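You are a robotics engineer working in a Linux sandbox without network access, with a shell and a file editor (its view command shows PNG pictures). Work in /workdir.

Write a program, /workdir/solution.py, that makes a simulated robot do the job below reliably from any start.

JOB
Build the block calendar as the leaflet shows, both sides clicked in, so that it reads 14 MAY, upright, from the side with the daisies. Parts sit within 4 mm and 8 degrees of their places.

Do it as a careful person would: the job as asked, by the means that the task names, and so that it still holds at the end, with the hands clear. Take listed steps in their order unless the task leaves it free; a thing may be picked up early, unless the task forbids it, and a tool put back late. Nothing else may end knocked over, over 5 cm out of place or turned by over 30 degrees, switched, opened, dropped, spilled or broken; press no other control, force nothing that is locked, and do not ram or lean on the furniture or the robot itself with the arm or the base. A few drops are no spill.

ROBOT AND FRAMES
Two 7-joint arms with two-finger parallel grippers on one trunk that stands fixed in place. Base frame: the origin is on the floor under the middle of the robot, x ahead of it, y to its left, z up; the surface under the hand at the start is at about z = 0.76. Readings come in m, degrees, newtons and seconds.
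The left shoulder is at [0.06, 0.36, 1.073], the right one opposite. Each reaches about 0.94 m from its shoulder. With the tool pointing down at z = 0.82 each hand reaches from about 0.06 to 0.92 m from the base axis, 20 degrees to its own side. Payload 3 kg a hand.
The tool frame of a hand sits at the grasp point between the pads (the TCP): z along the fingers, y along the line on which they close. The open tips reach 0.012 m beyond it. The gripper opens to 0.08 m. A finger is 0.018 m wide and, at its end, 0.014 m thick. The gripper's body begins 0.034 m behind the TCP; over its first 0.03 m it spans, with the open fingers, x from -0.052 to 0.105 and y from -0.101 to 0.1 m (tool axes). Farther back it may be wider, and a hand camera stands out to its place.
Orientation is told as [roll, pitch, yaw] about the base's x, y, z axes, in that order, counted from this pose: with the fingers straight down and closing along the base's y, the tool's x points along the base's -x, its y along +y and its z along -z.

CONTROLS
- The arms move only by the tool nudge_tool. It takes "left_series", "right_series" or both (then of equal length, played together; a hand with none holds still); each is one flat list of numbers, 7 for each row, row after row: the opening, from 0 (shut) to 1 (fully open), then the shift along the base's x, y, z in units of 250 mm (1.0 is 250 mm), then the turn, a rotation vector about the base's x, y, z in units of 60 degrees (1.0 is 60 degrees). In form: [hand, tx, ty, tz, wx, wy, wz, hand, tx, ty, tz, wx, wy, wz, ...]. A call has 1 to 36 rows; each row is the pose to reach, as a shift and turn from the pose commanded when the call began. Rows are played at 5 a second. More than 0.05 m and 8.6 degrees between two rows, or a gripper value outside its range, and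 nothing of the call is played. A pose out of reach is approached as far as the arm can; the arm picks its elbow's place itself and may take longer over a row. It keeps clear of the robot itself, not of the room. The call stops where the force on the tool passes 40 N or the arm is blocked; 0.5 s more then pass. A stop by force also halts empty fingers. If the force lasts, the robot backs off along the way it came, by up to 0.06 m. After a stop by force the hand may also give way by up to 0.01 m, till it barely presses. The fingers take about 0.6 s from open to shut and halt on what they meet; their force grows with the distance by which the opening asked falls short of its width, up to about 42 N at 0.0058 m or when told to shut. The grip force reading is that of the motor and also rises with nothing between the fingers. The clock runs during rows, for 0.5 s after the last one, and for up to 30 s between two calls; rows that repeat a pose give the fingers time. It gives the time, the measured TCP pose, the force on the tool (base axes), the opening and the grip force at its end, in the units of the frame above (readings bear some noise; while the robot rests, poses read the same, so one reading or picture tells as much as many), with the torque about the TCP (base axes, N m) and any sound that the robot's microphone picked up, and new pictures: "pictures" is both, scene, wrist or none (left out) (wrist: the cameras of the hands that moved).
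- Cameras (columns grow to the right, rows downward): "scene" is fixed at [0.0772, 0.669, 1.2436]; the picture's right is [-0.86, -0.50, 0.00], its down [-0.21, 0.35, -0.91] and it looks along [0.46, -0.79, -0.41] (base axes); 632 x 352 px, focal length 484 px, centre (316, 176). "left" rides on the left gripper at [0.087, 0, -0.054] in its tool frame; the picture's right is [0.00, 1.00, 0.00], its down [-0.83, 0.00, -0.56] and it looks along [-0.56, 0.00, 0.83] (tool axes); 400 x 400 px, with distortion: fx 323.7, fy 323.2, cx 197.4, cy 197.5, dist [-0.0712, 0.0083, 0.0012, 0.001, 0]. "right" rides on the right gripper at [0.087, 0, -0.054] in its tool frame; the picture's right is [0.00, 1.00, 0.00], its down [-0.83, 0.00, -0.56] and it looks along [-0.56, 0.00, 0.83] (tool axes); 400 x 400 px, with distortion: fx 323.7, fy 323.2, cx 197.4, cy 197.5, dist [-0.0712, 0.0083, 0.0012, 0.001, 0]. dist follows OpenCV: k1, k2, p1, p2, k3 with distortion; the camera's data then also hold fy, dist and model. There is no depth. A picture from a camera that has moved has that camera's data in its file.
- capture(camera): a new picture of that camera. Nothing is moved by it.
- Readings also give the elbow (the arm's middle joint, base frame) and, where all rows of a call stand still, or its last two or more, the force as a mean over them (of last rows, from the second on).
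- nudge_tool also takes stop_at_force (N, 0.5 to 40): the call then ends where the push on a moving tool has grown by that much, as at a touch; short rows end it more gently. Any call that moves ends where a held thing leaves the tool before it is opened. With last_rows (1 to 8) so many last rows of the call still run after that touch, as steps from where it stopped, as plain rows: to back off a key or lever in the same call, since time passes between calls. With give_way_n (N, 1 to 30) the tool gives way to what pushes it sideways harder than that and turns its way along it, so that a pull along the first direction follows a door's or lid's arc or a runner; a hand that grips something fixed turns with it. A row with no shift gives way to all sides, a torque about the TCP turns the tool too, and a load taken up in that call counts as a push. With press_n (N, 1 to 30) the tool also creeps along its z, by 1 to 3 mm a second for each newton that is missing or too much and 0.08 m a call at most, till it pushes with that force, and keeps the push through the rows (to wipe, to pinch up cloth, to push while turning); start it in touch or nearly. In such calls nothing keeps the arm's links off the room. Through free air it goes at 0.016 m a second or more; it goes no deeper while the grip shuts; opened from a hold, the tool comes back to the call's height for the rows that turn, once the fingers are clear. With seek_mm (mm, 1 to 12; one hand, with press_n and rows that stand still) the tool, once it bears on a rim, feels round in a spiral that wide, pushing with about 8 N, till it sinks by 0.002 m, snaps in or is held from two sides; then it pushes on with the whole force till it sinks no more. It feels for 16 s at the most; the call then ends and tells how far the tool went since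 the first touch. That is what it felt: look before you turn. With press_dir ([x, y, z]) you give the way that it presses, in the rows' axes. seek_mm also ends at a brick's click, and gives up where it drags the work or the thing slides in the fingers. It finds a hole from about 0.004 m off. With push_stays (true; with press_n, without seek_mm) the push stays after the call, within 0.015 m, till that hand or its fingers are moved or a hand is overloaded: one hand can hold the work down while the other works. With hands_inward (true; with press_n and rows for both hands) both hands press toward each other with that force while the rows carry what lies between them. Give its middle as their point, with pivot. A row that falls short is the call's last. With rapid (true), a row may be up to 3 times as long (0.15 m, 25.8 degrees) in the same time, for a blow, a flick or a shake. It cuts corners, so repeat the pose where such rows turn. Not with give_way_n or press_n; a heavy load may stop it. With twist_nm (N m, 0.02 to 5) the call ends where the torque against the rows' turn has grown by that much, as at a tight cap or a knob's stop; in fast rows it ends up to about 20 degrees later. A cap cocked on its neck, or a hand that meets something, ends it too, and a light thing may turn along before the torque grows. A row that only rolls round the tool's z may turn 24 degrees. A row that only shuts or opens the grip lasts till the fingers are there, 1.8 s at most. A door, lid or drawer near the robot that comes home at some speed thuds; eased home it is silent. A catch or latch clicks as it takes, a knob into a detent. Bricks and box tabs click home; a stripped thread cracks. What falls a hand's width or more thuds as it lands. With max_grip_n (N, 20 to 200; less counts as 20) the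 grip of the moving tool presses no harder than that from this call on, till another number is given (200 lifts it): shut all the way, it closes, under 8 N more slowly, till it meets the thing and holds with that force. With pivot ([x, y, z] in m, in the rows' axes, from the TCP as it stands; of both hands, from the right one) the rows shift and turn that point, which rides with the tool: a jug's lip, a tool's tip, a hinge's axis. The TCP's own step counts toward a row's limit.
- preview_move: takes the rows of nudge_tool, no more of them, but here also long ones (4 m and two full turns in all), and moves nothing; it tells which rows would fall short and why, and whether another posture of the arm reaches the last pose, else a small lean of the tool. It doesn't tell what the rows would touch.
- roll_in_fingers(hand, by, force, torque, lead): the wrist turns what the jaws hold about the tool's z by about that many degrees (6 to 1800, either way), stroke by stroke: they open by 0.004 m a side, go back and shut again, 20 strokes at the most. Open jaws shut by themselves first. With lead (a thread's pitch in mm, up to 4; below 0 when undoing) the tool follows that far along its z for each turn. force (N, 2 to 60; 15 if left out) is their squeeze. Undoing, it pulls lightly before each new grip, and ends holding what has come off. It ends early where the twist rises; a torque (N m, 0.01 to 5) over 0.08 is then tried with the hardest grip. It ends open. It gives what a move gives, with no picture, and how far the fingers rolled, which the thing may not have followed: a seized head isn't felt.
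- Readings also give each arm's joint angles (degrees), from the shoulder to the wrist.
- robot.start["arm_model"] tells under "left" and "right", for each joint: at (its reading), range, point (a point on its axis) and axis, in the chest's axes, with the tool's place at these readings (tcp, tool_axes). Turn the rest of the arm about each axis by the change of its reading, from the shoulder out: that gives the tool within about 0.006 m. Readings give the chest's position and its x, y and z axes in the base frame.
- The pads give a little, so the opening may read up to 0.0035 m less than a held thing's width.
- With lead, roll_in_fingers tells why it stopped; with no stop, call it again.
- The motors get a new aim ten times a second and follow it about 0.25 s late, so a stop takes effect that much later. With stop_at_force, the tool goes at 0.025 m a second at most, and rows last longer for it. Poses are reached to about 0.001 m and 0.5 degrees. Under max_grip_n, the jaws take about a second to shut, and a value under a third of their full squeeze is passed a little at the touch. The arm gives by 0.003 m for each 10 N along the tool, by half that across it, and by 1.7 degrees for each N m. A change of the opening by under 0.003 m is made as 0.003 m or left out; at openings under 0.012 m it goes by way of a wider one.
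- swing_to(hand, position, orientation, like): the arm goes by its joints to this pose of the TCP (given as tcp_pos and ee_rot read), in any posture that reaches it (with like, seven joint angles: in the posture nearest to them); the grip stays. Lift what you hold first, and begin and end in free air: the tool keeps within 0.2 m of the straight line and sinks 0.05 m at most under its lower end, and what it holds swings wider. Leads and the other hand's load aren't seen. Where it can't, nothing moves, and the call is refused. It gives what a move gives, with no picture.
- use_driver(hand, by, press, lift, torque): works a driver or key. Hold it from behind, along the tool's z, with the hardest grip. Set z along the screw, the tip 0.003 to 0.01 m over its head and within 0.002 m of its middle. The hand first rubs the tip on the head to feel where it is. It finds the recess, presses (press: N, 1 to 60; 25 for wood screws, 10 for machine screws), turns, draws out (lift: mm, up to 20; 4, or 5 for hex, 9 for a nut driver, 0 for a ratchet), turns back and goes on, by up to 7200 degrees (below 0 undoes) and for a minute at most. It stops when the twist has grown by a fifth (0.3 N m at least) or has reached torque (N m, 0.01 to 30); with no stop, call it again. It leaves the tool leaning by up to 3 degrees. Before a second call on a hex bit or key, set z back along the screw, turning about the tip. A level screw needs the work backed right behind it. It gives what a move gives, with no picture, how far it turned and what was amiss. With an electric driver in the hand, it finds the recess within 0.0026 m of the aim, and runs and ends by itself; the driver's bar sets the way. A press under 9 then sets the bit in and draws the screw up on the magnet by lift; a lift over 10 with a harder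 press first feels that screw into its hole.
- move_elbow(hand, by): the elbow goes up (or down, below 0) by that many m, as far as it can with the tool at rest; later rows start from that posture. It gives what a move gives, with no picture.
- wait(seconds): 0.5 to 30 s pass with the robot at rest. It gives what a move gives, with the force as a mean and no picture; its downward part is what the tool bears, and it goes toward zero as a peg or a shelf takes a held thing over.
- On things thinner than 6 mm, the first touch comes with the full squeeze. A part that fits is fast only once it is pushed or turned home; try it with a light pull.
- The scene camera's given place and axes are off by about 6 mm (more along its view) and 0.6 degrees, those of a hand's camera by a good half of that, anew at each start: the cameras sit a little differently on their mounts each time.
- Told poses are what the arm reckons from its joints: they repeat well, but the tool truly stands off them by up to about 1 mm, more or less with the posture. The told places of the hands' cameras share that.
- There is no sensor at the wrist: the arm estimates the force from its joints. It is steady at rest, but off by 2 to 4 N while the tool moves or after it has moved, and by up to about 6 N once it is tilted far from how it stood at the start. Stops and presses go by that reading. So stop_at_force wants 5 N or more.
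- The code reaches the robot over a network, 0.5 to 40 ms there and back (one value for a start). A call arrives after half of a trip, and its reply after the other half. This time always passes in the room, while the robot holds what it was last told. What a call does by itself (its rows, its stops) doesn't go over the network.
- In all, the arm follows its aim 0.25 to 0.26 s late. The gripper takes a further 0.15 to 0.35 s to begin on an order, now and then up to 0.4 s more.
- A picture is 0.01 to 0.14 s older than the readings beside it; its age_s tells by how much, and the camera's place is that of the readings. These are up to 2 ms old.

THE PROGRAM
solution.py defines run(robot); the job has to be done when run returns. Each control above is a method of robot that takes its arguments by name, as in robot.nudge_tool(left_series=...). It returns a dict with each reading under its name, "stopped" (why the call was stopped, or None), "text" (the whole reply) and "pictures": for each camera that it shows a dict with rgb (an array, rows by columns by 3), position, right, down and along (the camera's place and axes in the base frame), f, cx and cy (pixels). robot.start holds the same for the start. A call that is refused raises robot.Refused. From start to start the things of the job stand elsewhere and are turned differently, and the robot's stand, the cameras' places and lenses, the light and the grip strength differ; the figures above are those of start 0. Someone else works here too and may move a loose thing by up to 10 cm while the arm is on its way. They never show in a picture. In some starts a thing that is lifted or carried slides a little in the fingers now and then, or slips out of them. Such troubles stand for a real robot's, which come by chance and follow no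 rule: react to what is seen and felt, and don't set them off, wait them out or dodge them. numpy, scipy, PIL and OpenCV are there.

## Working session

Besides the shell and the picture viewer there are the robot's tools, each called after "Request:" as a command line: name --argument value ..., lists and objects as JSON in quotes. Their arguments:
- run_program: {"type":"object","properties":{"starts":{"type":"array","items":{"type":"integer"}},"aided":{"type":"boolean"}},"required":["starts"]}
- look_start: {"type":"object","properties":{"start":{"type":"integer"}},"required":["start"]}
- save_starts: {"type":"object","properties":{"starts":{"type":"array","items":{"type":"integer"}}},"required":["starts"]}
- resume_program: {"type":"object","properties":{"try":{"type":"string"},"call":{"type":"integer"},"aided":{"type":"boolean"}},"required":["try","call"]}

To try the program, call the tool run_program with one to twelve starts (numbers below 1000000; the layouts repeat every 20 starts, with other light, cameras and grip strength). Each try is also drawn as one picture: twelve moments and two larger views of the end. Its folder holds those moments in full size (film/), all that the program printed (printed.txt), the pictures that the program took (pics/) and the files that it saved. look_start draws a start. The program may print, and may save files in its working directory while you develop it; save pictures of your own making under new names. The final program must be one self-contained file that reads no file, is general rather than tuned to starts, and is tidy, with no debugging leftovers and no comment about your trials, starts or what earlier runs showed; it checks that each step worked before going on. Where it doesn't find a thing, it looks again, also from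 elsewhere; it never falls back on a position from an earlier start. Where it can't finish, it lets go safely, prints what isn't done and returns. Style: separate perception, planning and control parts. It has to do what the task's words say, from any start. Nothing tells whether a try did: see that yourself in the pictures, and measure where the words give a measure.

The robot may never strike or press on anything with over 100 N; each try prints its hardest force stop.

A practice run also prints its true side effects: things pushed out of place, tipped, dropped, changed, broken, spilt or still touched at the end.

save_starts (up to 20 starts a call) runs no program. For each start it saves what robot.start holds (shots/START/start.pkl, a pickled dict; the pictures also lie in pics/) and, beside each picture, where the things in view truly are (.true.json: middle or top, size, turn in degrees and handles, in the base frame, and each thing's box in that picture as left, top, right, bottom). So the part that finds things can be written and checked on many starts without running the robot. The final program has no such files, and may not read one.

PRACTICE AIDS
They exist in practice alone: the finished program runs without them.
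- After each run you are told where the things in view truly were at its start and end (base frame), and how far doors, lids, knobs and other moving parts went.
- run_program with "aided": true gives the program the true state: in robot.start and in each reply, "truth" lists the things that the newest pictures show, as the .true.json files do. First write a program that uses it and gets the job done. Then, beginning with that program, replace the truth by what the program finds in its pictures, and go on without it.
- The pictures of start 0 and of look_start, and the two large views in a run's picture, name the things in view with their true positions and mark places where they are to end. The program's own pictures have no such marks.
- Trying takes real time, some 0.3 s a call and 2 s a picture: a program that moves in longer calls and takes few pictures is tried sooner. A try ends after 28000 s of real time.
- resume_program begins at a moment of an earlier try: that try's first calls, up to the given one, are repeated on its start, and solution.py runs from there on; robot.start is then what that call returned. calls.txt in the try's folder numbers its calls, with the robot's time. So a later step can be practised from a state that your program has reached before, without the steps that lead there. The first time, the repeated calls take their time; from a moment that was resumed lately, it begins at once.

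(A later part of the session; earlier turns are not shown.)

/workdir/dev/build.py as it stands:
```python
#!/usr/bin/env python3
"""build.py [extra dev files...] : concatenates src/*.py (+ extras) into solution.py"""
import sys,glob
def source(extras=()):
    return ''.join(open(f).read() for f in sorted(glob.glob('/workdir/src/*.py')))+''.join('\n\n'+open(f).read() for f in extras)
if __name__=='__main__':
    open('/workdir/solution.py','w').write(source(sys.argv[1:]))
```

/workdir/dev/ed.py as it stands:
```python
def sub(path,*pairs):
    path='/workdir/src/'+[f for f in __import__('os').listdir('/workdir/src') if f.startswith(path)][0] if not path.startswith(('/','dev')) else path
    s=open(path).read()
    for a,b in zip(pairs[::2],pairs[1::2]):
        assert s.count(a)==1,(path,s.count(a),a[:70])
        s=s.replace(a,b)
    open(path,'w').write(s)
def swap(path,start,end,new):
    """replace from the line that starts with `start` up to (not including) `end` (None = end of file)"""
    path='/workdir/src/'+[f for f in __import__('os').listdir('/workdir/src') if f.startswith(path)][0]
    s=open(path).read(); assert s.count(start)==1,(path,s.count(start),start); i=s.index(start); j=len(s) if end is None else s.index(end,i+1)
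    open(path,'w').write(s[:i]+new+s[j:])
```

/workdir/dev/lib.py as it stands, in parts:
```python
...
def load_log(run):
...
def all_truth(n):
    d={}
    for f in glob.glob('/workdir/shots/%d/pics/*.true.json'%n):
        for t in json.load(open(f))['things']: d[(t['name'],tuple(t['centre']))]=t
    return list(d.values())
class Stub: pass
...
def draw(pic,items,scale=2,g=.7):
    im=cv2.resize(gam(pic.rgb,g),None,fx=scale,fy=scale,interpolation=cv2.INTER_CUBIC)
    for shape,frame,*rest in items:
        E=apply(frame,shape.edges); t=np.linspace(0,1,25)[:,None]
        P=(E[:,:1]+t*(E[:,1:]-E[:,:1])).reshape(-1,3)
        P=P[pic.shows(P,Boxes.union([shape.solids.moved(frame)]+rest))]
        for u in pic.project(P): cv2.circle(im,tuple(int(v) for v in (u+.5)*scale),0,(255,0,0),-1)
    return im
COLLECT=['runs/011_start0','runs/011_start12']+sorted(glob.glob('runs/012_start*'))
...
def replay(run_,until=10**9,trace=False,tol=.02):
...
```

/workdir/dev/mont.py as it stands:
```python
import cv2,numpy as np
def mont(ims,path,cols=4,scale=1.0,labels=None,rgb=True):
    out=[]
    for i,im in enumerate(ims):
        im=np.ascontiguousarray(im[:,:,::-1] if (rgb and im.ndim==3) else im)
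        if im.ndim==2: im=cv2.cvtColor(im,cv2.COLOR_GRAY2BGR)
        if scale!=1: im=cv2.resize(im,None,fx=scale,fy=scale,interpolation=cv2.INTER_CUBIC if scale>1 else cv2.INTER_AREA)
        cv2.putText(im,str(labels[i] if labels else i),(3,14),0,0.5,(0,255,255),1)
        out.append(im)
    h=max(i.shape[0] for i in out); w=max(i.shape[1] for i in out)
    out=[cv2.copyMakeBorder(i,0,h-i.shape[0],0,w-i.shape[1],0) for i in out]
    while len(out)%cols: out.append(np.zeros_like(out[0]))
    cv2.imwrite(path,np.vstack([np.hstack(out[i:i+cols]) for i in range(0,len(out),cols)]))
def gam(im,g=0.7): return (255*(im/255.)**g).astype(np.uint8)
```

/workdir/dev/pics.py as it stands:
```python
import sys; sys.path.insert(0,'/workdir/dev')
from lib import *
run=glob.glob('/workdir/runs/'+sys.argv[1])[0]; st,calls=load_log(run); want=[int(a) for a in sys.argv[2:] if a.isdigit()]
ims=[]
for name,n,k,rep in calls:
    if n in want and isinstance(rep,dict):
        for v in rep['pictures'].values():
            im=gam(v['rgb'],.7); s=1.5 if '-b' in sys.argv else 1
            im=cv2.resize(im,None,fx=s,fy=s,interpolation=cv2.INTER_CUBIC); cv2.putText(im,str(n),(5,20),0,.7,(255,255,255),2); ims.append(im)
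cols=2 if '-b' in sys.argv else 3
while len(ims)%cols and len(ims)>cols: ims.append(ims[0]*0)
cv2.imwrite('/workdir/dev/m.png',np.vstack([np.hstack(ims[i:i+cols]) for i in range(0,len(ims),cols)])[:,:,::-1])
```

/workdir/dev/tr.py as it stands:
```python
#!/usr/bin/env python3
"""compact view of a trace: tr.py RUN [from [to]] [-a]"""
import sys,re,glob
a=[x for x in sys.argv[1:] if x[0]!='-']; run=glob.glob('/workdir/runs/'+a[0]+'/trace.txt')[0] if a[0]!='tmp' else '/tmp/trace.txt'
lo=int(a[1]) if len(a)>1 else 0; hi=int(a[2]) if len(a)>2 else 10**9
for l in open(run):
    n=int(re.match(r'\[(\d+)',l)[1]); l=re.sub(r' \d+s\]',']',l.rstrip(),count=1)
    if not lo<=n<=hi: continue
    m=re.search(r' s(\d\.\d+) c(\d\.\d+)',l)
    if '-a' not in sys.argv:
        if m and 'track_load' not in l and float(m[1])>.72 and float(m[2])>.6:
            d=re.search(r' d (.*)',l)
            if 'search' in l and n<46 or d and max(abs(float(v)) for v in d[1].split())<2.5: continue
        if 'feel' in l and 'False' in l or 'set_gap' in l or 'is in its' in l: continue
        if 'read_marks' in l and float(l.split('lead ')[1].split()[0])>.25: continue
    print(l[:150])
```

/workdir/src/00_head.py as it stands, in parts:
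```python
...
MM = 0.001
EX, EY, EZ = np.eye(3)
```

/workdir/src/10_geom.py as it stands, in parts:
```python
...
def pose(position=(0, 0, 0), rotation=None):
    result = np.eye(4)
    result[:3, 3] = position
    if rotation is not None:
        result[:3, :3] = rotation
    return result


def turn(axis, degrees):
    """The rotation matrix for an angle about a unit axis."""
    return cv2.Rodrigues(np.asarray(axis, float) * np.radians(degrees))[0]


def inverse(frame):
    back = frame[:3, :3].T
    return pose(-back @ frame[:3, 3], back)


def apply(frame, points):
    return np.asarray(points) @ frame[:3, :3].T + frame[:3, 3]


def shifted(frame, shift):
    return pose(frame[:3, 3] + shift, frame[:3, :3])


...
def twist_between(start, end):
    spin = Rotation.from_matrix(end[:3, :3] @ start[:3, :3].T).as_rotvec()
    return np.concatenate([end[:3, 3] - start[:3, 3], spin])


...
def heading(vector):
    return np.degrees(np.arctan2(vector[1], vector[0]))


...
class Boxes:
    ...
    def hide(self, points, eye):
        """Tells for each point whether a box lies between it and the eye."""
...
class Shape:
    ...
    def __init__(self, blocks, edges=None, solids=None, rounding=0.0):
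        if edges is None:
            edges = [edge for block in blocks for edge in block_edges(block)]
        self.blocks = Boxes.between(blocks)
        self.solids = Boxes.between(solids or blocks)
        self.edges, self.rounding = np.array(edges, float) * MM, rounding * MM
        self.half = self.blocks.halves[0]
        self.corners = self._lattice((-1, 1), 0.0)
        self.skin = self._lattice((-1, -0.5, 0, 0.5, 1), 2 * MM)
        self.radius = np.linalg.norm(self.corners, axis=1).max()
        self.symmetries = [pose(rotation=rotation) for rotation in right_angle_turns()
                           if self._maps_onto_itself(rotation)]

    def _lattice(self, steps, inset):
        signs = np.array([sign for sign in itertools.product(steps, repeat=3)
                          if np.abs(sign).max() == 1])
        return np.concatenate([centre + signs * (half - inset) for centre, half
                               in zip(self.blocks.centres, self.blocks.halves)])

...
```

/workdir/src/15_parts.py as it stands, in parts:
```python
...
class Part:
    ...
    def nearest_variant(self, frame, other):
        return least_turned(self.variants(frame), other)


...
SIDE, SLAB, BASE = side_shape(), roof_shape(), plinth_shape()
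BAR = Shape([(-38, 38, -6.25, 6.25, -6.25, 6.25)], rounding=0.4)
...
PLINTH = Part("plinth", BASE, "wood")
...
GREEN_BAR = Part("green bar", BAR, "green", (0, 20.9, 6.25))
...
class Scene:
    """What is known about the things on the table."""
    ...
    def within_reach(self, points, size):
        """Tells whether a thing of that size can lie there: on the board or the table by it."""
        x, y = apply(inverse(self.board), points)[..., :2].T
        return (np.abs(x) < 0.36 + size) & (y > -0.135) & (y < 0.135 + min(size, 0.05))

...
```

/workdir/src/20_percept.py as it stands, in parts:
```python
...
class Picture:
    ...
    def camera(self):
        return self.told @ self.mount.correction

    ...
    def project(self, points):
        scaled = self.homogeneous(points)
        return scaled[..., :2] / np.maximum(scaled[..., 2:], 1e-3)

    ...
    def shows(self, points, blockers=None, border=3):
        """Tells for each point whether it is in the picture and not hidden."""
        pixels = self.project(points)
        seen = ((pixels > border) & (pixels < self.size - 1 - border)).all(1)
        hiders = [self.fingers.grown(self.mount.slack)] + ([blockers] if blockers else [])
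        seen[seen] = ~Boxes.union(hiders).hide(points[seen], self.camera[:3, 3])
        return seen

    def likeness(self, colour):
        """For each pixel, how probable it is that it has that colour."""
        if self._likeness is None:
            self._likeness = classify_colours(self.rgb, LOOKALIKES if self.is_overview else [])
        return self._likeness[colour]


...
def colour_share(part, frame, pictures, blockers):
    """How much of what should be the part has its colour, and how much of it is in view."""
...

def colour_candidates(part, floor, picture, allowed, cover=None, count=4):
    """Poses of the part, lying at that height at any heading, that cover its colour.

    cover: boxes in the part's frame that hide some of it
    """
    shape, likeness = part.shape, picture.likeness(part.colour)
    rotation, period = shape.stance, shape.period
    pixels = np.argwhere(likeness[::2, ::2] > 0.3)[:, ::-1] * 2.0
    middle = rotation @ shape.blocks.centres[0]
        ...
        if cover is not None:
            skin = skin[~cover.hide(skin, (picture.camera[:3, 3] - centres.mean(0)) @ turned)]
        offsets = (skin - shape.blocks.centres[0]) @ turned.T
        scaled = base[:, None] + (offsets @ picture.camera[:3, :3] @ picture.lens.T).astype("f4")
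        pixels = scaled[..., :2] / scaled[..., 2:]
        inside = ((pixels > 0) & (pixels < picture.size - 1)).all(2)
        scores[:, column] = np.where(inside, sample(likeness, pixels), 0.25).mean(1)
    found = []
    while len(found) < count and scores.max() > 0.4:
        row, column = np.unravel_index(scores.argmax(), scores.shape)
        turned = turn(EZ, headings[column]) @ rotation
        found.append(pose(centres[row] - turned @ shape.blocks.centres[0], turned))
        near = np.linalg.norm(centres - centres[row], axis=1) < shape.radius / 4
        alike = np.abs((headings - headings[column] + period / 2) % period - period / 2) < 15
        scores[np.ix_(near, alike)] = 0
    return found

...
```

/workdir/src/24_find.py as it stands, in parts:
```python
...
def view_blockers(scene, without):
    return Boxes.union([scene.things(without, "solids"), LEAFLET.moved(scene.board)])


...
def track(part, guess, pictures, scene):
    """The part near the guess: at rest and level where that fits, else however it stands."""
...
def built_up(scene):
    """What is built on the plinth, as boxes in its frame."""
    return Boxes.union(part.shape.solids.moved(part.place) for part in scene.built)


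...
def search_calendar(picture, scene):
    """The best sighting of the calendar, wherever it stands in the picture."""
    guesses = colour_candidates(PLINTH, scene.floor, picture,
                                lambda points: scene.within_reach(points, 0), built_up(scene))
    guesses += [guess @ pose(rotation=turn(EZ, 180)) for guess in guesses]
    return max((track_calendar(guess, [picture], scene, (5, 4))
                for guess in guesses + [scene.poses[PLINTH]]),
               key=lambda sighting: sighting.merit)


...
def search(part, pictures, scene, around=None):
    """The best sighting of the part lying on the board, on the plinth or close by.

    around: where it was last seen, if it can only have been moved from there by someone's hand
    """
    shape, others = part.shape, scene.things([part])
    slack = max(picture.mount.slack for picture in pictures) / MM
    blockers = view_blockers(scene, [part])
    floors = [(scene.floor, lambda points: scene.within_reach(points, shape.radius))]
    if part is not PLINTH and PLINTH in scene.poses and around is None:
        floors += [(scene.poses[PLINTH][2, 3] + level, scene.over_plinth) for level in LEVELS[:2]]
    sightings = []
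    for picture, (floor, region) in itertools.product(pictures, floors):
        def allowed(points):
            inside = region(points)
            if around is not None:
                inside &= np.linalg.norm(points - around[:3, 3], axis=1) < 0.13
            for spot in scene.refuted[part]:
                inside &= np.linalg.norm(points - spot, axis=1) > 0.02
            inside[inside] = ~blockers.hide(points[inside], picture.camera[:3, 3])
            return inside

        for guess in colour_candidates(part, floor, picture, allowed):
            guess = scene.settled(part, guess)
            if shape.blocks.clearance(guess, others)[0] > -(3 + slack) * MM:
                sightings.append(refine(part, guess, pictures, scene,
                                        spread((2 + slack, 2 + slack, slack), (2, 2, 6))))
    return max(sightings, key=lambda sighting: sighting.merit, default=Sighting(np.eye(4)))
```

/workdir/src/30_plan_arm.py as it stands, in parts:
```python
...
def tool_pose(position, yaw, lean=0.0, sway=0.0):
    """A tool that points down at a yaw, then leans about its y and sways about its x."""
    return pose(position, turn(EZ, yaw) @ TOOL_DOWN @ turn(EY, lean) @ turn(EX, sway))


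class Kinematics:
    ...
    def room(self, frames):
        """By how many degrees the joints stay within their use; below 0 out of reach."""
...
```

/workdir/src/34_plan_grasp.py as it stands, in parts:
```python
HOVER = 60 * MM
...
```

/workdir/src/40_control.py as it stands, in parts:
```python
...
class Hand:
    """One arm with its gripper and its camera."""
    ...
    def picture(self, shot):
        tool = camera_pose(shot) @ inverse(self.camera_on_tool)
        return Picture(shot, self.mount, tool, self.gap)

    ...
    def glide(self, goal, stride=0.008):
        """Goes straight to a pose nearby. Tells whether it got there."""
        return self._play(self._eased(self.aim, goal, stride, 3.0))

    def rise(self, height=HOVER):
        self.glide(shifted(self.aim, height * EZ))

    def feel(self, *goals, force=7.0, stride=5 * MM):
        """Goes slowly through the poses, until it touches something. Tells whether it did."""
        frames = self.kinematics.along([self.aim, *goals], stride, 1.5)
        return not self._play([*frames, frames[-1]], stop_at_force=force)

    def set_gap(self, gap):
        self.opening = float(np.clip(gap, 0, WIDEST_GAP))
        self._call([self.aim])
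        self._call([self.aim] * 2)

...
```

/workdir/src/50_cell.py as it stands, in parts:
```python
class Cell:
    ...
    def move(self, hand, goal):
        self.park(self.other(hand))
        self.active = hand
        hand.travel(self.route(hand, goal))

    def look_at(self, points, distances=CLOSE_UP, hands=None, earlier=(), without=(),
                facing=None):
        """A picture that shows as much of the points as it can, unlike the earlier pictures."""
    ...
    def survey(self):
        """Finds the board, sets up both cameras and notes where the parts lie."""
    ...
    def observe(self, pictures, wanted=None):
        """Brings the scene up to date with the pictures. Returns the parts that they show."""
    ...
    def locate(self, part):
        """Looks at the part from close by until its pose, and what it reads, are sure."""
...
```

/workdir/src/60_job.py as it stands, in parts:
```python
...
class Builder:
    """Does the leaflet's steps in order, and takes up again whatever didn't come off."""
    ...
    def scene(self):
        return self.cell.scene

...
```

```bash
cd /workdir; python3 dev/tr.py 020_start19 95 129 -a; python3 dev/tr.py 020_start2 125 155 -a | grep -v "track_cal"; python3 dev/tr.py 020_start1 -a;
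```

```text
[95] feel right False z 0.7817 err 0.6 -0.5 0.2 0.1 0.2 -0.1 F [0.3, 2.0, -0.9]
[97] set_gap right 11.5 35N q [ -2.  44.  27. 108. -27.  28. -26.]
[100] track_load green bar s1.00 c0.97 v0.90 n19 d(tool) 0.0 0.5 0.3 0.0 -0.0 0.2
[100] track_calendar s0.94 c0.88 v1.82 n109 d 0.6 0.1 -0.1 -0.2 -0.0 -0.1
[100] search blue cube s0.91 c0.89 v0.57 n8 at [0.706 0.357 0.784]
[101] feel right False z 0.7977 err 0.2 0.2 0.7 0.2 -0.2 -0.3 F [1.7, 0.5, 1.5]
[108] track_calendar s0.86 c0.80 v1.50 n90 d -0.4 -0.1 0.3 -0.1 0.1 0.0
[108] track green bar s1.00 c0.99 v1.00 n18 d -0.8 1.5 0.3 -0.0 -0.0 0.6
[108] sits green bar False off -1.0 -45.0 -0.0 0.0 0.1 15.3
[110] track_calendar s1.00 c0.79 v0.70 n42 d 0.2 -0.1 -0.1 0.2 -0.1 -0.1
[110] track green bar s0.97 c0.99 v0.94 n31 d 0.1 -0.1 0.0 0.1 -0.1 -0.2
[113] feel right False z 0.7975 err -0.3 0.6 0.1 0.1 0.2 0.2 F [1.1, -0.2, 0.0]
[114] feel right False z 0.7975 err -0.2 0.0 0.1 0.1 0.2 0.2 F [-0.5, 0.4, -0.4]
[120] track_calendar s0.14 c0.35 v2.11 n127 d -1.1 4.5 -0.2 -0.1 0.1 -2.6
[120] track green bar s0.35 c0.40 v0.76 n23 d 2.6 0.2 0.0 -0.0 0.1 6.3
[120] search green bar s0.43 c0.74 v1.00 n34 at [0.704 0.055 0.8  ]
[122] track_calendar s0.26 c0.24 v2.04 n123 d 2.2 -2.9 0.2 -0.0 0.1 -1.2
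[122] track green bar s0.62 c0.51 v0.43 n22 d 6.1 5.5 0.1 -0.1 0.1 -1.6
[122] search green bar s0.72 c0.71 v1.00 n28 at [0.687 0.063 0.8  ]
[122] track green bar s0.58 c0.72 v1.00 n29 d 0.3 0.0 0.4 2.8 -2.1 3.5
[122] track green bar s0.57 c0.36 v1.00 n55 d 2.6 -5.5 0.8 2.8 -2.0 2.3
[124] track_calendar s0.20 c0.49 v1.55 n93 d 1.9 6.3 -0.2 -0.1 0.0 -5.8
[124] search_calendar s0.95 c0.67 v1.54 n93 d 19.9 4.3 -0.2 -0.2 0.0 -6.9
[125] track_calendar s0.94 c0.67 v1.54 n93 d 0.1 0.0 -0.0 0.0 0.0 -0.0
[127] track_calendar s0.95 c0.67 v1.59 n95 d -0.2 -0.2 0.1 -0.0 -0.0 -0.0
[127] track green bar s0.69 c0.80 v1.00 n26 d 3.6 3.1 -5.2 4.4 -3.5 1.8
[127] search green bar s1.00 c0.99 v1.00 n18 at [0.698 0.07  0.789]
[127] track green bar s0.93 c0.99 v1.00 n23 d 0.3 0.1 -0.4 -0.9 1.8 -0.1
[129] track_calendar s0.92 c0.68 v1.82 n109 d 0.3 0.1 -0.2 0.0 -0.0 0.0
[129] track green bar s1.00 c0.99 v1.00 n27 d 0.4 0.3 -0.6 -0.9 1.8 -0.0
[129] sits green bar False off -6.3 -19.8 0.0 0.0 0.1 33.6
[129] >> Trying again: there is no way to move the green bar.
[126] feel left False z 0.7807 err -0.1 0.4 -0.3 0.1 0.1 0.0 F [0.5, 0.3, -0.2]
[128] set_gap left 11.4 43N q [ -2.  40.  26. 115. -20.  27. -55.]
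[131] track_load green bar s0.95 c0.94 v0.90 n20 d(tool) 0.1 -0.6 -0.3 -0.1 0.0 -0.1
[132] feel left False z 0.7965 err -0.0 0.3 0.6 0.1 -0.0 0.1 F [-0.2, 0.4, 1.3]
[139] track green bar s1.00 c1.00 v1.00 n19 d 0.3 -1.0 -0.1 -0.0 0.0 -0.7
[139] sits green bar False off -0.1 -44.8 0.1 0.0 -0.1 -15.7
[141] track green bar s1.00 c0.99 v0.89 n32 d 0.2 0.5 0.3 -0.1 -0.1 0.2
[144] feel left False z 0.7965 err -0.2 -0.4 -0.3 0.1 0.1 -0.1 F [-0.4, 0.7, 1.4]
[145] feel left False z 0.7969 err 0.1 0.5 0.1 0.1 0.1 -0.1 F [0.4, -0.3, 0.9]
[151] track green bar s0.45 c0.43 v0.85 n23 d 1.9 0.3 0.0 0.0 -0.0 -5.2
[151] search green bar s0.75 c0.74 v1.00 n36 at [ 0.705 -0.04   0.8  ]
[151] track green bar s0.75 c0.74 v1.00 n39 d -0.1 -0.0 0.5 -0.0 -0.6 0.1
[153] search_calendar s1.00 c0.84 v1.38 n83 d 20.3 -4.8 -0.3 0.1 0.0 6.4
[155] track green bar s0.72 c0.78 v0.95 n26 d -0.1 -0.2 -0.0 -0.0 -0.0 -0.0
[155] search green bar s1.00 c0.88 v0.85 n15 at [ 0.705 -0.042  0.787]
[155] track green bar s0.94 c0.88 v0.85 n21 d -0.0 0.0 0.1 -0.1 0.0 -0.0
[155] sits green bar False off -3.3 -13.7 -0.2 -0.0 0.1 -33.4
[155] >> Trying again: there is no way to move the green bar.
[9] search plinth s0.67 c0.80 v0.72 n20 at [0.886 0.366 0.78 ]
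[9] calibrate False 0.0 0.0 0.0 0.0 0.0 0.0
[13] search plinth s0.65 c0.87 v0.56 n16 at [0.889 0.362 0.785]
[13] calibrate False 0.0 0.0 0.0 0.0 0.0 0.0
[17] search plinth s0.68 c0.83 v0.62 n20 at [0.895 0.341 0.782]
[17] calibrate False 0.0 0.0 0.0 0.0 0.0 0.0
[17] >> Not finished, as the plinth isn't seen well enough. Not in place: right side, left side, green bar, orange bar, yellow bar, pink cube, blue cu
```

```bash
cd /workdir; python3 dev/pics.py 020_start19 108 110 120 125 127 129; cp dev/m.png dev/m0.png; python3 dev/pics.py 020_start1 5 7 9 11 13; python3 - <<'E'
import json,glob
for t in json.load(open(glob.glob('/workdir/shots/19/pics/*left.true.json')[0]))['things']:
    if 'bar' in t['name'] or 'side' in t['name'] or 'cube' in t['name']: print(t)
E
```

```text
{'name': 'green month bar', 'centre': [0.638, -0.077, 0.772], 'size': [0.076, 0.012, 0.012], 'yaw': -113.0, 'tilt': 0, 'foot_top_z': [0.766, 0.778]}
{'name': 'orange month bar', 'centre': [0.696, -0.249, 0.772], 'size': [0.076, 0.012, 0.012], 'yaw': -83.0, 'tilt': 0, 'foot_top_z': [0.766, 0.778]}
{'name': 'yellow month bar', 'centre': [0.568, 0.11, 0.772], 'size': [0.076, 0.012, 0.012], 'yaw': 10.0, 'tilt': 0, 'foot_top_z': [0.766, 0.778], 'box': [-10, 114, 35, 178]}
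{'name': 'pink date cube', 'centre': [0.543, 0.192, 0.785], 'size': [0.038, 0.038, 0.038], 'yaw': -83.0, 'tilt': 0, 'foot_top_z': [0.766, 0.804], 'box': [44, 106, 98, 155]}
{'name': 'blue date cube', 'centre': [0.697, 0.335, 0.785], 'size': [0.038, 0.038, 0.038], 'yaw': -55.0, 'tilt': 0, 'foot_top_z': [0.766, 0.804], 'box': [181, 214, 221, 261]}
{'name': 'calendar side', 'centre': [0.715, 0.283, 0.809], 'size': [0.008, 0.042, 0.078], 'yaw': -90.0, 'tilt': 0, 'foot_top_z': [0.77, 0.847], 'box': [155, 234, 167, 288]}
{'name': 'calendar side', 'centre': [0.715, 0.237, 0.809], 'size': [0.008, 0.042, 0.078], 'yaw': -90.0, 'tilt': 0, 'foot_top_z': [0.77, 0.847], 'box': [117, 233, 136, 288]}
```

View /workdir/dev/m0.png

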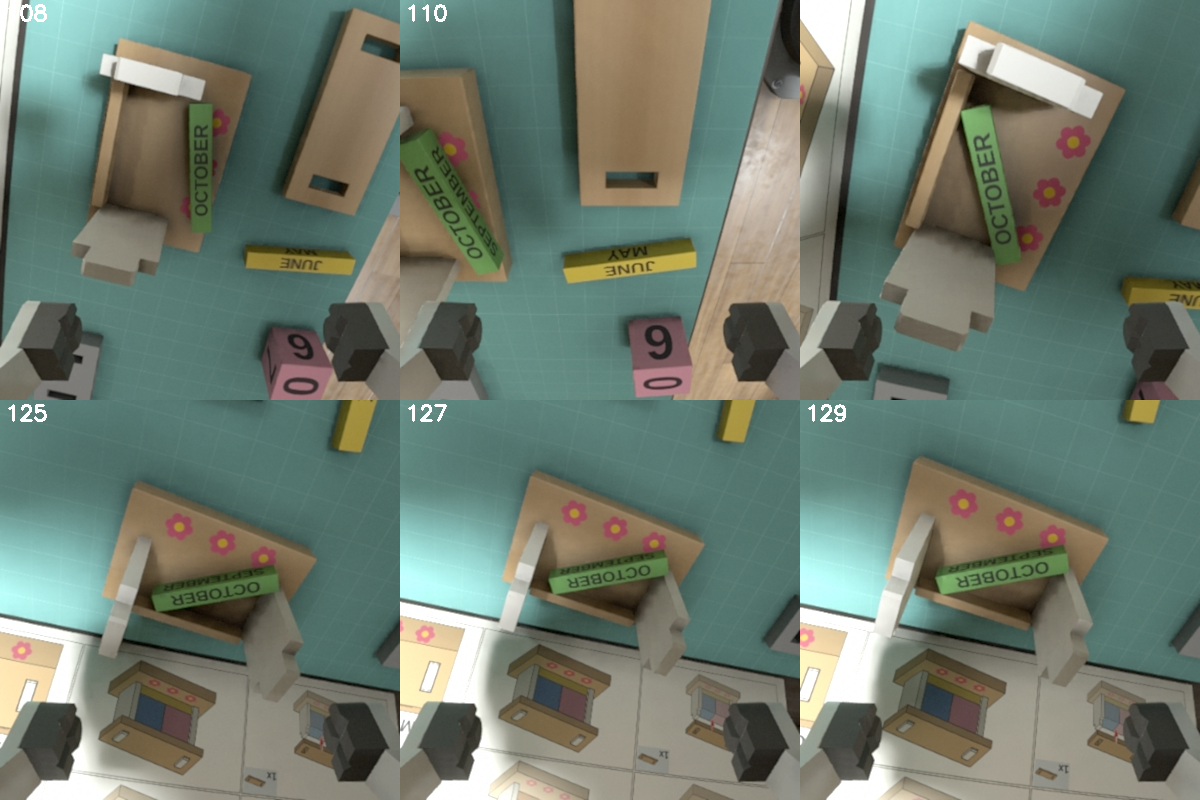

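View /workdir/dev/m.png

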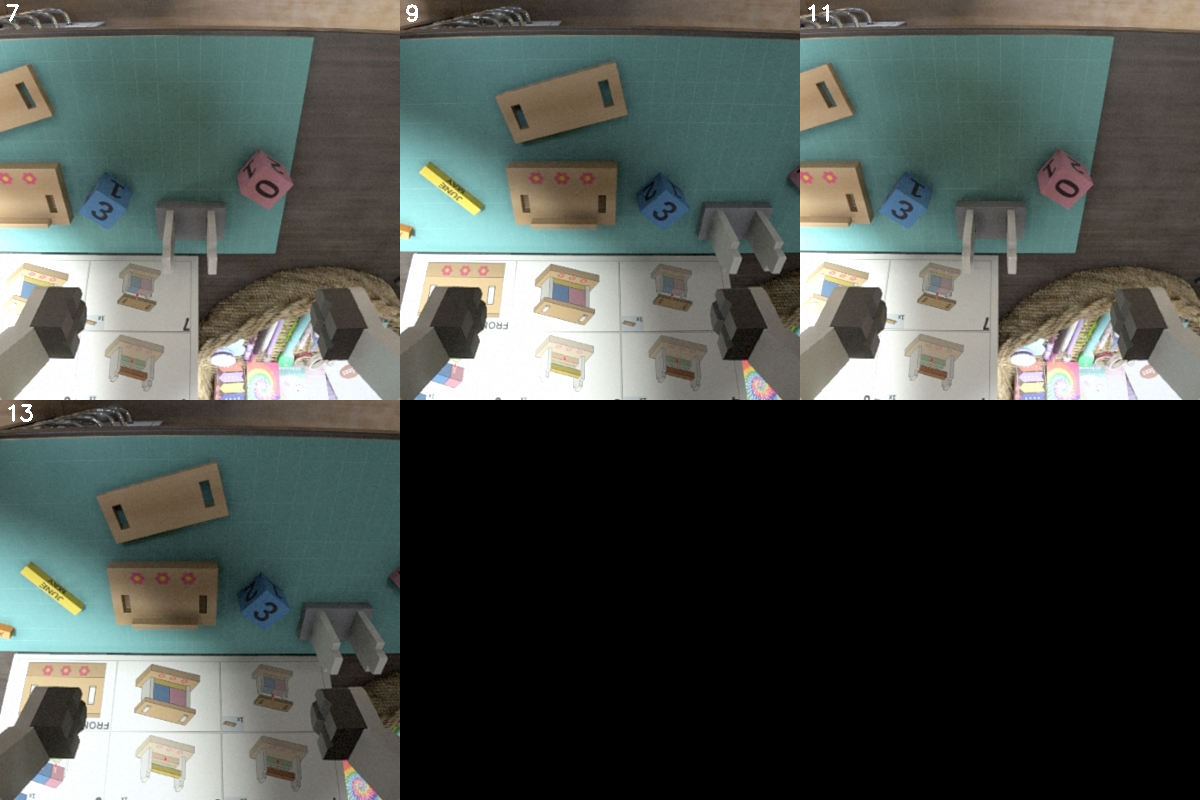

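```bash
cd /workdir; cat > dev/x_push.py <<'E'
def run(robot):
    b=Builder(robot); cell=b.cell; cell.survey(); sc=cell.scene; part=GREEN_BAR; hand=cell.hands[1]
    def see():
        pics=[]
        for i in range(2): pics.append(cell.look_at(apply(sc.poses[part],BAR.corners),earlier=pics,without=[part],hands=[hand])); cell.observe(pics[-1:],part)
        return track(part,sc.poses[part],pics,sc).pose
    cell.locate(part); B=see()
    for kind,off,a,sgn in (('back',15,0,1),('back',15,0,-1),('back',0,0,1),('back',15,-22,-1),('pad',15,0,1),('pad',0,0,-1),('pad',15,-22,1)):
        d=B[:3,0]*np.sign(-B[1,0])*sgn
        F=pose((*B[:2,3],sc.floor),turn(EZ,heading(d)-off)); gap=.04
        y=(a*np.tan(np.radians(off))-6.25/np.cos(np.radians(off))-9*np.tan(np.radians(off))-3)*MM
        y+=-gap/2-.014 if kind=='back' else gap/2+.01
        if kind=='pad': gap=.06
        T=max((F@tool_pose((a*MM,y,.0155),w) for w in (0,180)),key=lambda T:hand.kinematics.room(T)[0])
        cell.move(hand,shifted(T,HOVER*EZ)); hand.set_gap(gap); hand.feel(T); hand.feel(shifted(T,F[:3,1]*.015),stride=.003); hand.glide(shifted(hand.aim,-.002*F[:3,1])); hand.rise(); hand.set_gap(.08)
        sc.poses[part]=shifted(B,F[:3,1]*.011); N=see(); N=part.nearest_variant(N,B)
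        tw=twist_between(inverse(F)@B,inverse(F)@N); print(kind,off,a,'dx %.1f dy %.1f dyaw %.1f'%(tw[0]*1e3,tw[1]*1e3,np.degrees(tw[5])))
        B=N; sc.poses[part]=N
E
python3 dev/build.py dev/x_push.py
cat > /tmp/t.py <<'E'
import sys; sys.path.insert(0,'/workdir/dev')
from lib import *
old=refine
def refine(p,g,*a,**k):
    s=old(p,g,*a,**k); print(p.name,g[:3,3],'%.0f'%heading(g[:,0]),'-> s%.2f c%.2f v%.2f n%.0f m%.2f'%(s.support,s.colour,s.in_view,s.length,s.merit),s.pose[:3,3]); return s
import lib; lib.refine=refine
B=replay('/workdir/runs/020_start1',9,tol=10); print(B.scene.board[:3,3],heading(B.scene.board[:,0]))
E
python3 /tmp/t.py
```

```text
plinth [0.88  0.355 0.776] 126 -> s0.65 c0.83 v0.62 n17 m0.65 [0.887 0.358 0.782]
plinth [0.88  0.355 0.776] 144 -> s0.67 c0.80 v0.72 n20 m0.67 [0.886 0.366 0.78 ]
plinth [0.88  0.393 0.776] 114 -> s0.64 c0.83 v0.42 n11 m0.54 [0.887 0.386 0.779]
plinth [0.88  0.367 0.776] 108 -> s0.64 c0.85 v0.46 n13 m0.58 [0.888 0.373 0.784]
plinth [0.709 0.006 0.782] -162 -> s0.37 c0.61 v1.00 n55 m0.33 [0.721 0.006 0.783]
plinth [0.709 0.006 0.782] -144 -> s0.41 c0.54 v1.00 n56 m0.32 [0.724 0.008 0.784]
plinth [ 0.69  -0.     0.782] 174 -> s0.34 c0.66 v1.00 n59 m0.32 [ 0.705 -0.005  0.782]
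plinth [0.709 0.032 0.782] -162 -> s0.42 c0.65 v1.00 n62 m0.39 [0.714 0.029 0.783]
end at 9
[0.697 0.008 0.766] -90.00000250447816
```

Request:
run_program --starts '[19]' --aided true

```text
start 19: the program ran to its end; ended at 224 s after 136 calls; force stops 0; side effects: none; picture: runs/021_start19/film.png
truly, at the start (base frame, m): green month bar middle [0.638, -0.077, 0.772], turned -113.0 degrees; orange month bar middle [0.696, -0.249, 0.772], turned -83.0 degrees; yellow month bar middle [0.568, 0.11, 0.772], turned 10.0 degrees; pink date cube middle [0.543, 0.192, 0.785], turned -83.0 degrees; blue date cube middle [0.697, 0.335, 0.785], turned -55.0 degrees; calendar roof middle [0.57, 0.01, 0.771], turned -90.0 degrees; calendar side middle [0.715, 0.283, 0.809], turned -90.0 degrees; calendar side middle [0.715, 0.237, 0.809], turned -90.0 degrees; calendar plinth middle [0.677, 0.06, 0.78], turned -90.0 degrees; teal work board middle [0.645, 0.06, 0.77], turned -90.0 degrees
truly, at the end (base frame, m): green month bar middle [0.632, -0.074, 0.772], turned -151.0 degrees; orange month bar middle [0.696, -0.249, 0.772], turned -83.0 degrees; yellow month bar middle [0.568, 0.11, 0.772], turned 10.0 degrees; pink date cube middle [0.543, 0.192, 0.785], turned -83.0 degrees; blue date cube middle [0.697, 0.335, 0.785], turned -55.0 degrees; calendar roof middle [0.571, 0.01, 0.771], turned -90.0 degrees; calendar side middle [0.715, 0.283, 0.809], turned -90.0 degrees; calendar side middle [0.715, 0.237, 0.809], turned -90.0 degrees; calendar plinth middle [0.677, 0.06, 0.78], turned -90.0 degrees; teal work board middle [0.645, 0.06, 0.77], turned -90.0 degrees; calendar leaflet middle [0.876, 0.059, 0.893], turned -90.0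 degrees; top right drawer cabinet drawer middle [0.688, -0.15, 0.537], slid to 0.0 (shut 0.0, open 0.315); box lid middle [0.87, -0.31, 0.857], turned -90.0 degrees; gift box middle [0.87, -0.31, 0.808], turned -90.0 degrees; embosser lever middle [1.04, -0.21, 0.822], turned to -22.0 degrees (shut -22.0, open 2.0)
truly, parts that move: top right drawer cabinet drawer slides from 0 (shut) to 315 (open) mm: 0 at the start, 0 to 0 on the way, 0 at the end; embosser lever turns from -22 (shut) to 2 (open) degrees: -22 at the start, -22 to -22 on the way, -22 at the end
back 15 0 dx -1.2 dy 3.0 dyaw -1.7
back 15 0 dx -0.6 dy 12.8 dyaw -9.3
back 0 0 dx 0.2 dy 0.7 dyaw -0.0
back 15 -22 dx -0.6 dy 8.0 dyaw -10.9
pad 15 0 dx -1.2 dy 9.9 dyaw -6.3
pad 0 0 dx 0.7 dy 5.3 dyaw -0.1
pad 15 -22 dx -0.5 dy 6.3 dyaw -9.1
```

```bash
cd /workdir; sed -n 50,85p runs/021_start19/calls.txt | cut -c1-200; ls runs/021_start19/film | head -20
```

```text
50 93.1 s nudge_tool
51 94.4 s nudge_tool
52 95.3 s nudge_tool
53 98.3 s nudge_tool
54 99.7 s nudge_tool
55 100.8 s nudge_tool
56 103.3 s nudge_tool
57 104.6 s nudge_tool
58 105.5 s nudge_tool
59 107.2 s nudge_tool
60 107.2 s capture
61 110.2 s nudge_tool
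62 110.2 s capture
63 112.6 s nudge_tool
64 113.7 s nudge_tool
65 114.6 s nudge_tool
66 117.7 s nudge_tool
67 119.6 s nudge_tool
68 120.7 s nudge_tool
69 123.2 s nudge_tool
70 124.3 s nudge_tool
71 125.2 s nudge_tool
72 125.3 s capture
73 128.5 s nudge_tool
74 128.5 s capture
75 131.9 s nudge_tool
76 133.0 s nudge_tool
77 133.9 s nudge_tool
78 137.0 s nudge_tool
79 138.0 s nudge_tool
80 139.2 s nudge_tool
81 141.7 s nudge_tool
82 142.8 s nudge_tool
83 143.7 s nudge_tool
84 145.4 s nudge_tool
85 145.4 s capture
00_0s.png
01_23s.png
02_37s.png
03_57s.png
04_77s.png
05_92s.png
06_110s.png
07_124s.png
08_148s.png
09_177s.png
10_199s.png
11_224s.png
```

```bash
cd /workdir; python3 dev/tr.py 019_start1 0 30 -a | head; cat > /tmp/t.py <<'E'
import sys; sys.path.insert(0,'/workdir/dev')
from lib import *
st,calls=load_log('/workdir/runs/020_start1'); rb=Stub(); rb.start=st; H=Hand(rb,'left'); ims=[]
for name,n,k,rep in calls:
    if n in (7,9): 
        p=H.picture(rep['pictures']['left']); ims+=[np.uint8(np.clip(np.dstack([p.likeness('wood'),p.likeness('teal'),p.likeness('cream')]),0,1)*255)]; print(p.is_overview)
        for uv in ((160,195),(160,100),(100,60),(300,300)): c=p.rgb[uv[1]-3:uv[1]+3,uv[0]-3:uv[0]+3].mean((0,1)); print(uv,c,np.log((c[[0,2]]+4)/(c[1]+4)))
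mont(ims,'/workdir/dev/m.png',2)
E
python3 /tmp/t.py
```

```text
[9] search plinth s0.80 c0.88 v0.45 n15 at [0.892 0.369 0.785]
[9] calibrate False 0.0 0.0 0.0 0.0 0.0 0.0
[13] search plinth s0.97 c0.83 v1.00 n57 at [0.734 0.011 0.773]
[27] calibrate True -0.5 -0.2 -11.9 0.0 0.0 -0.2
True
(160, 195) [32.516 55.351 49.699] [-0.486 -0.1  ]
(160, 100) [41.35  65.032 56.189] [-0.42  -0.137]
(100, 60) [49.366 78.214 71.889] [-0.432 -0.08 ]
(300, 300) [52.379 43.329 27.333] [ 0.175 -0.412]
True
(160, 195) [74.012 58.49  40.26 ] [ 0.222 -0.345]
(160, 100) [78.303 60.394 40.128] [ 0.245 -0.378]
(100, 60) [52.908 88.483 89.454] [-0.486  0.01 ]
(300, 300) [88.318 87.001 80.825] [ 0.014 -0.07 ]
```

View /workdir/dev/m.png

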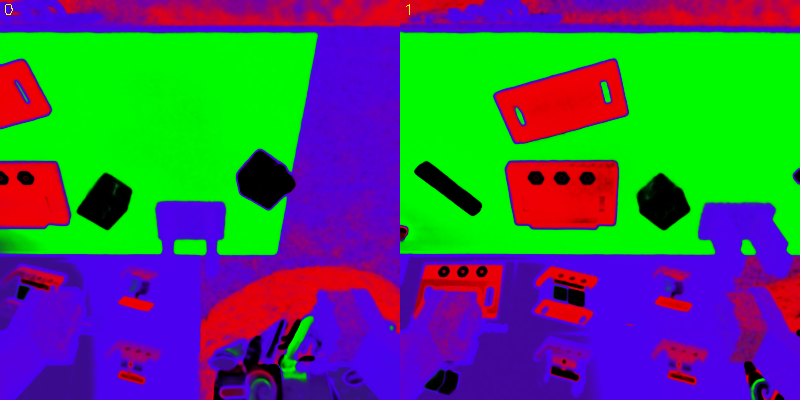

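```bash
cd /workdir; cat > /tmp/t.py <<'E'
import sys; sys.path.insert(0,'/workdir/dev')
import lib; from lib import *
B=replay('/workdir/runs/020_start1',8,tol=10); sc=B.scene
st,calls=load_log('/workdir/runs/020_start1'); H=B.cell.hands[0]
for name,n,k,rep in calls:
    if n==9:
        p=H.picture(rep['pictures']['left']); print(p.camera[:3,3],p.project(np.array([[.727,.01,.774]])))
        print(view_blockers(sc,[PLINTH]).hide(np.array([[.727,.01,.774]]),p.camera[:3,3]))
        for g in colour_candidates(PLINTH,sc.floor,p,lambda q:sc.within_reach(q,0),None,8): print(g[:3,3],heading(g[:,0]),colour_share(PLINTH,g,[p],None))
        g=pose((.727,.01,.782),turn(EZ,-90)); print(colour_share(PLINTH,g,[p],None))
        cv2.imwrite('/workdir/dev/m.png',draw(p,[(BASE,g)],2)[200:600,100:600,::-1])
E
python3 /tmp/t.py
```

```text
end at 8
[0.533 0.048 1.066] [[161.159 192.911]]
[False]
[0.709 0.006 0.782] -162.00000000000003 (0.8177497386932373, np.float64(1.0))
[0.709 0.006 0.782] -144.00000000000003 (0.7765111923217773, np.float64(1.0))
[ 0.69  -0.     0.782] 174.0 (0.7675637006759644, np.float64(1.0))
[0.709 0.032 0.782] -162.00000000000003 (0.7554073929786682, np.float64(1.0))
[0.728 0.013 0.782] -90.00000000000001 (0.7531507015228271, np.float64(1.0))
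[0.69  0.032 0.782] 174.0 (0.7490153312683105, np.float64(1.0))
[0.703 0.019 0.782] -36.000000000000014 (0.744724452495575, np.float64(1.0))
[0.697 0.013 0.782] -126.0 (0.7390172481536865, np.float64(1.0))
(0.7313899397850037, np.float64(1.0))
```

```bash
cd /workdir; cat > /tmp/e.py <<'E'
exec(open('/workdir/dev/ed.py').read())
sub('15_' if 0 else '10_','''        self.corners = self._lattice((-1, 1), 0.0)
        self.skin = self._lattice((-1, -0.5, 0, 0.5, 1), 2 * MM)
''','''        self.corners = self._lattice((-1, 1), self.blocks.halves)
        self.skin = self._lattice((-1, -0.5, 0, 0.5, 1), np.minimum(self.blocks.halves - 2 * MM,
                                                                    0.89 * self.blocks.halves))
''','def _lattice(self, steps, inset):','def _lattice(self, steps, halves):','''        return np.concatenate([centre + signs * (half - inset) for centre, half
                               in zip(self.blocks.centres, self.blocks.halves)])''','''        return (self.blocks.centres[:, None] + signs * halves[:, None]).reshape(-1, 3)''')
sub('20_','cover=None, count=4):','cover=None):','while len(found) < count and','while len(found) < (10 if part is PLINTH else 4) and')
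sub('24_','''    floors = [(scene.floor, lambda points: scene.within_reach(points, shape.radius))]
''','''    floors = [(scene.floor, scene.on_board if part is PLINTH else
               lambda points: scene.within_reach(points, shape.radius))]
''','''    guesses = colour_candidates(PLINTH, scene.floor, picture,
                                lambda points: scene.within_reach(points, 0), built_up(scene))
''','''    guesses = colour_candidates(PLINTH, scene.floor, picture, scene.on_board, built_up(scene))
''')
E
python3 /tmp/e.py
cat > /tmp/t.py <<'E'
import sys; sys.path.insert(0,'/workdir/dev')
import lib; from lib import *
for r in ['020_start1','020_start2','020_start19','019_start3','018_start4']+[os.path.basename(c) for c in COLLECT]:
    st,calls=load_log('/workdir/runs/'+r); rb=Stub(); rb.start=st; H={h:Hand(rb,h) for h in('left','right')}
    n0=int(r.split('start')[1]); t=[t for t in all_truth(n0) if 'plinth' in t['name']][0]; out=[]
    board=pose(np.array(t['centre'])*(1,1,0)+(-.032,0,.766),turn(EZ,-90)); sc=Scene(board); k=0
    for name,n,kk,rep in calls:
        if name=='capture' and k<3:
            for h,v in rep['pictures'].items():
                if h=='scene': continue
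                p=H[h].picture(v)
                if p.is_overview and p.shows(np.array(t['centre'])+np.array([(0,-.06,0),(0,.06,0)])).all():
                    k+=1; c=colour_candidates(PLINTH,sc.floor,p,sc.on_board)
                    rank=[i for i,g in enumerate(c) if np.linalg.norm(g[:2,3]-t['centre'][:2])<.014 and abs(abs(heading(g[:,0]))-90)<8]
                    s=search(PLINTH,[p],sc); out.append('%s m%.2f e%.0f y%.0f'%(rank,s.merit,np.linalg.norm(s.pose[:2,3]-t['centre'][:2])*1e3,heading(s.pose[:,0])))
    print(r,' | '.join(out))
E
python3 /tmp/t.py
```

```text
020_start1 [0] m0.95 e4 y-90 | [0, 6, 7] m0.80 e2 y90 | [0, 3] m0.99 e8 y-90
020_start2 [0, 6] m0.97 e7 y-90 | [0, 5] m1.00 e3 y-90 | [0] m1.00 e5 y-90
020_start19 [0, 5, 6] m0.84 e6 y-90 | [0] m1.00 e6 y-90 | [1] m1.00 e4 y-89
019_start3 [0, 2, 3] m1.00 e4 y-90 | [0, 2, 3] m1.00 e4 y-90 | [0, 7] m1.00 e3 y-90
018_start4 [0, 6] m1.00 e7 y-90 | [0] m1.00 e4 y-90 | [0] m1.00 e6 y-90
011_start0 [0, 6] m0.93 e4 y-90
011_start12 [0, 3, 4] m1.00 e5 y-90
012_start1 Traceback (most recent call last):
  File "/tmp/t.py", line 5, in <module>
    n0=int(r.split('start')[1]); t=[t for t in all_truth(n0) if 'plinth' in t['name']][0]; out=[]
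                                   ~~~~~~~~~~~~~~~~~~~~~~~~~~~~~~~~~~~~~~~~~~~~~~~~~~~^^^
IndexError: list index out of range
```

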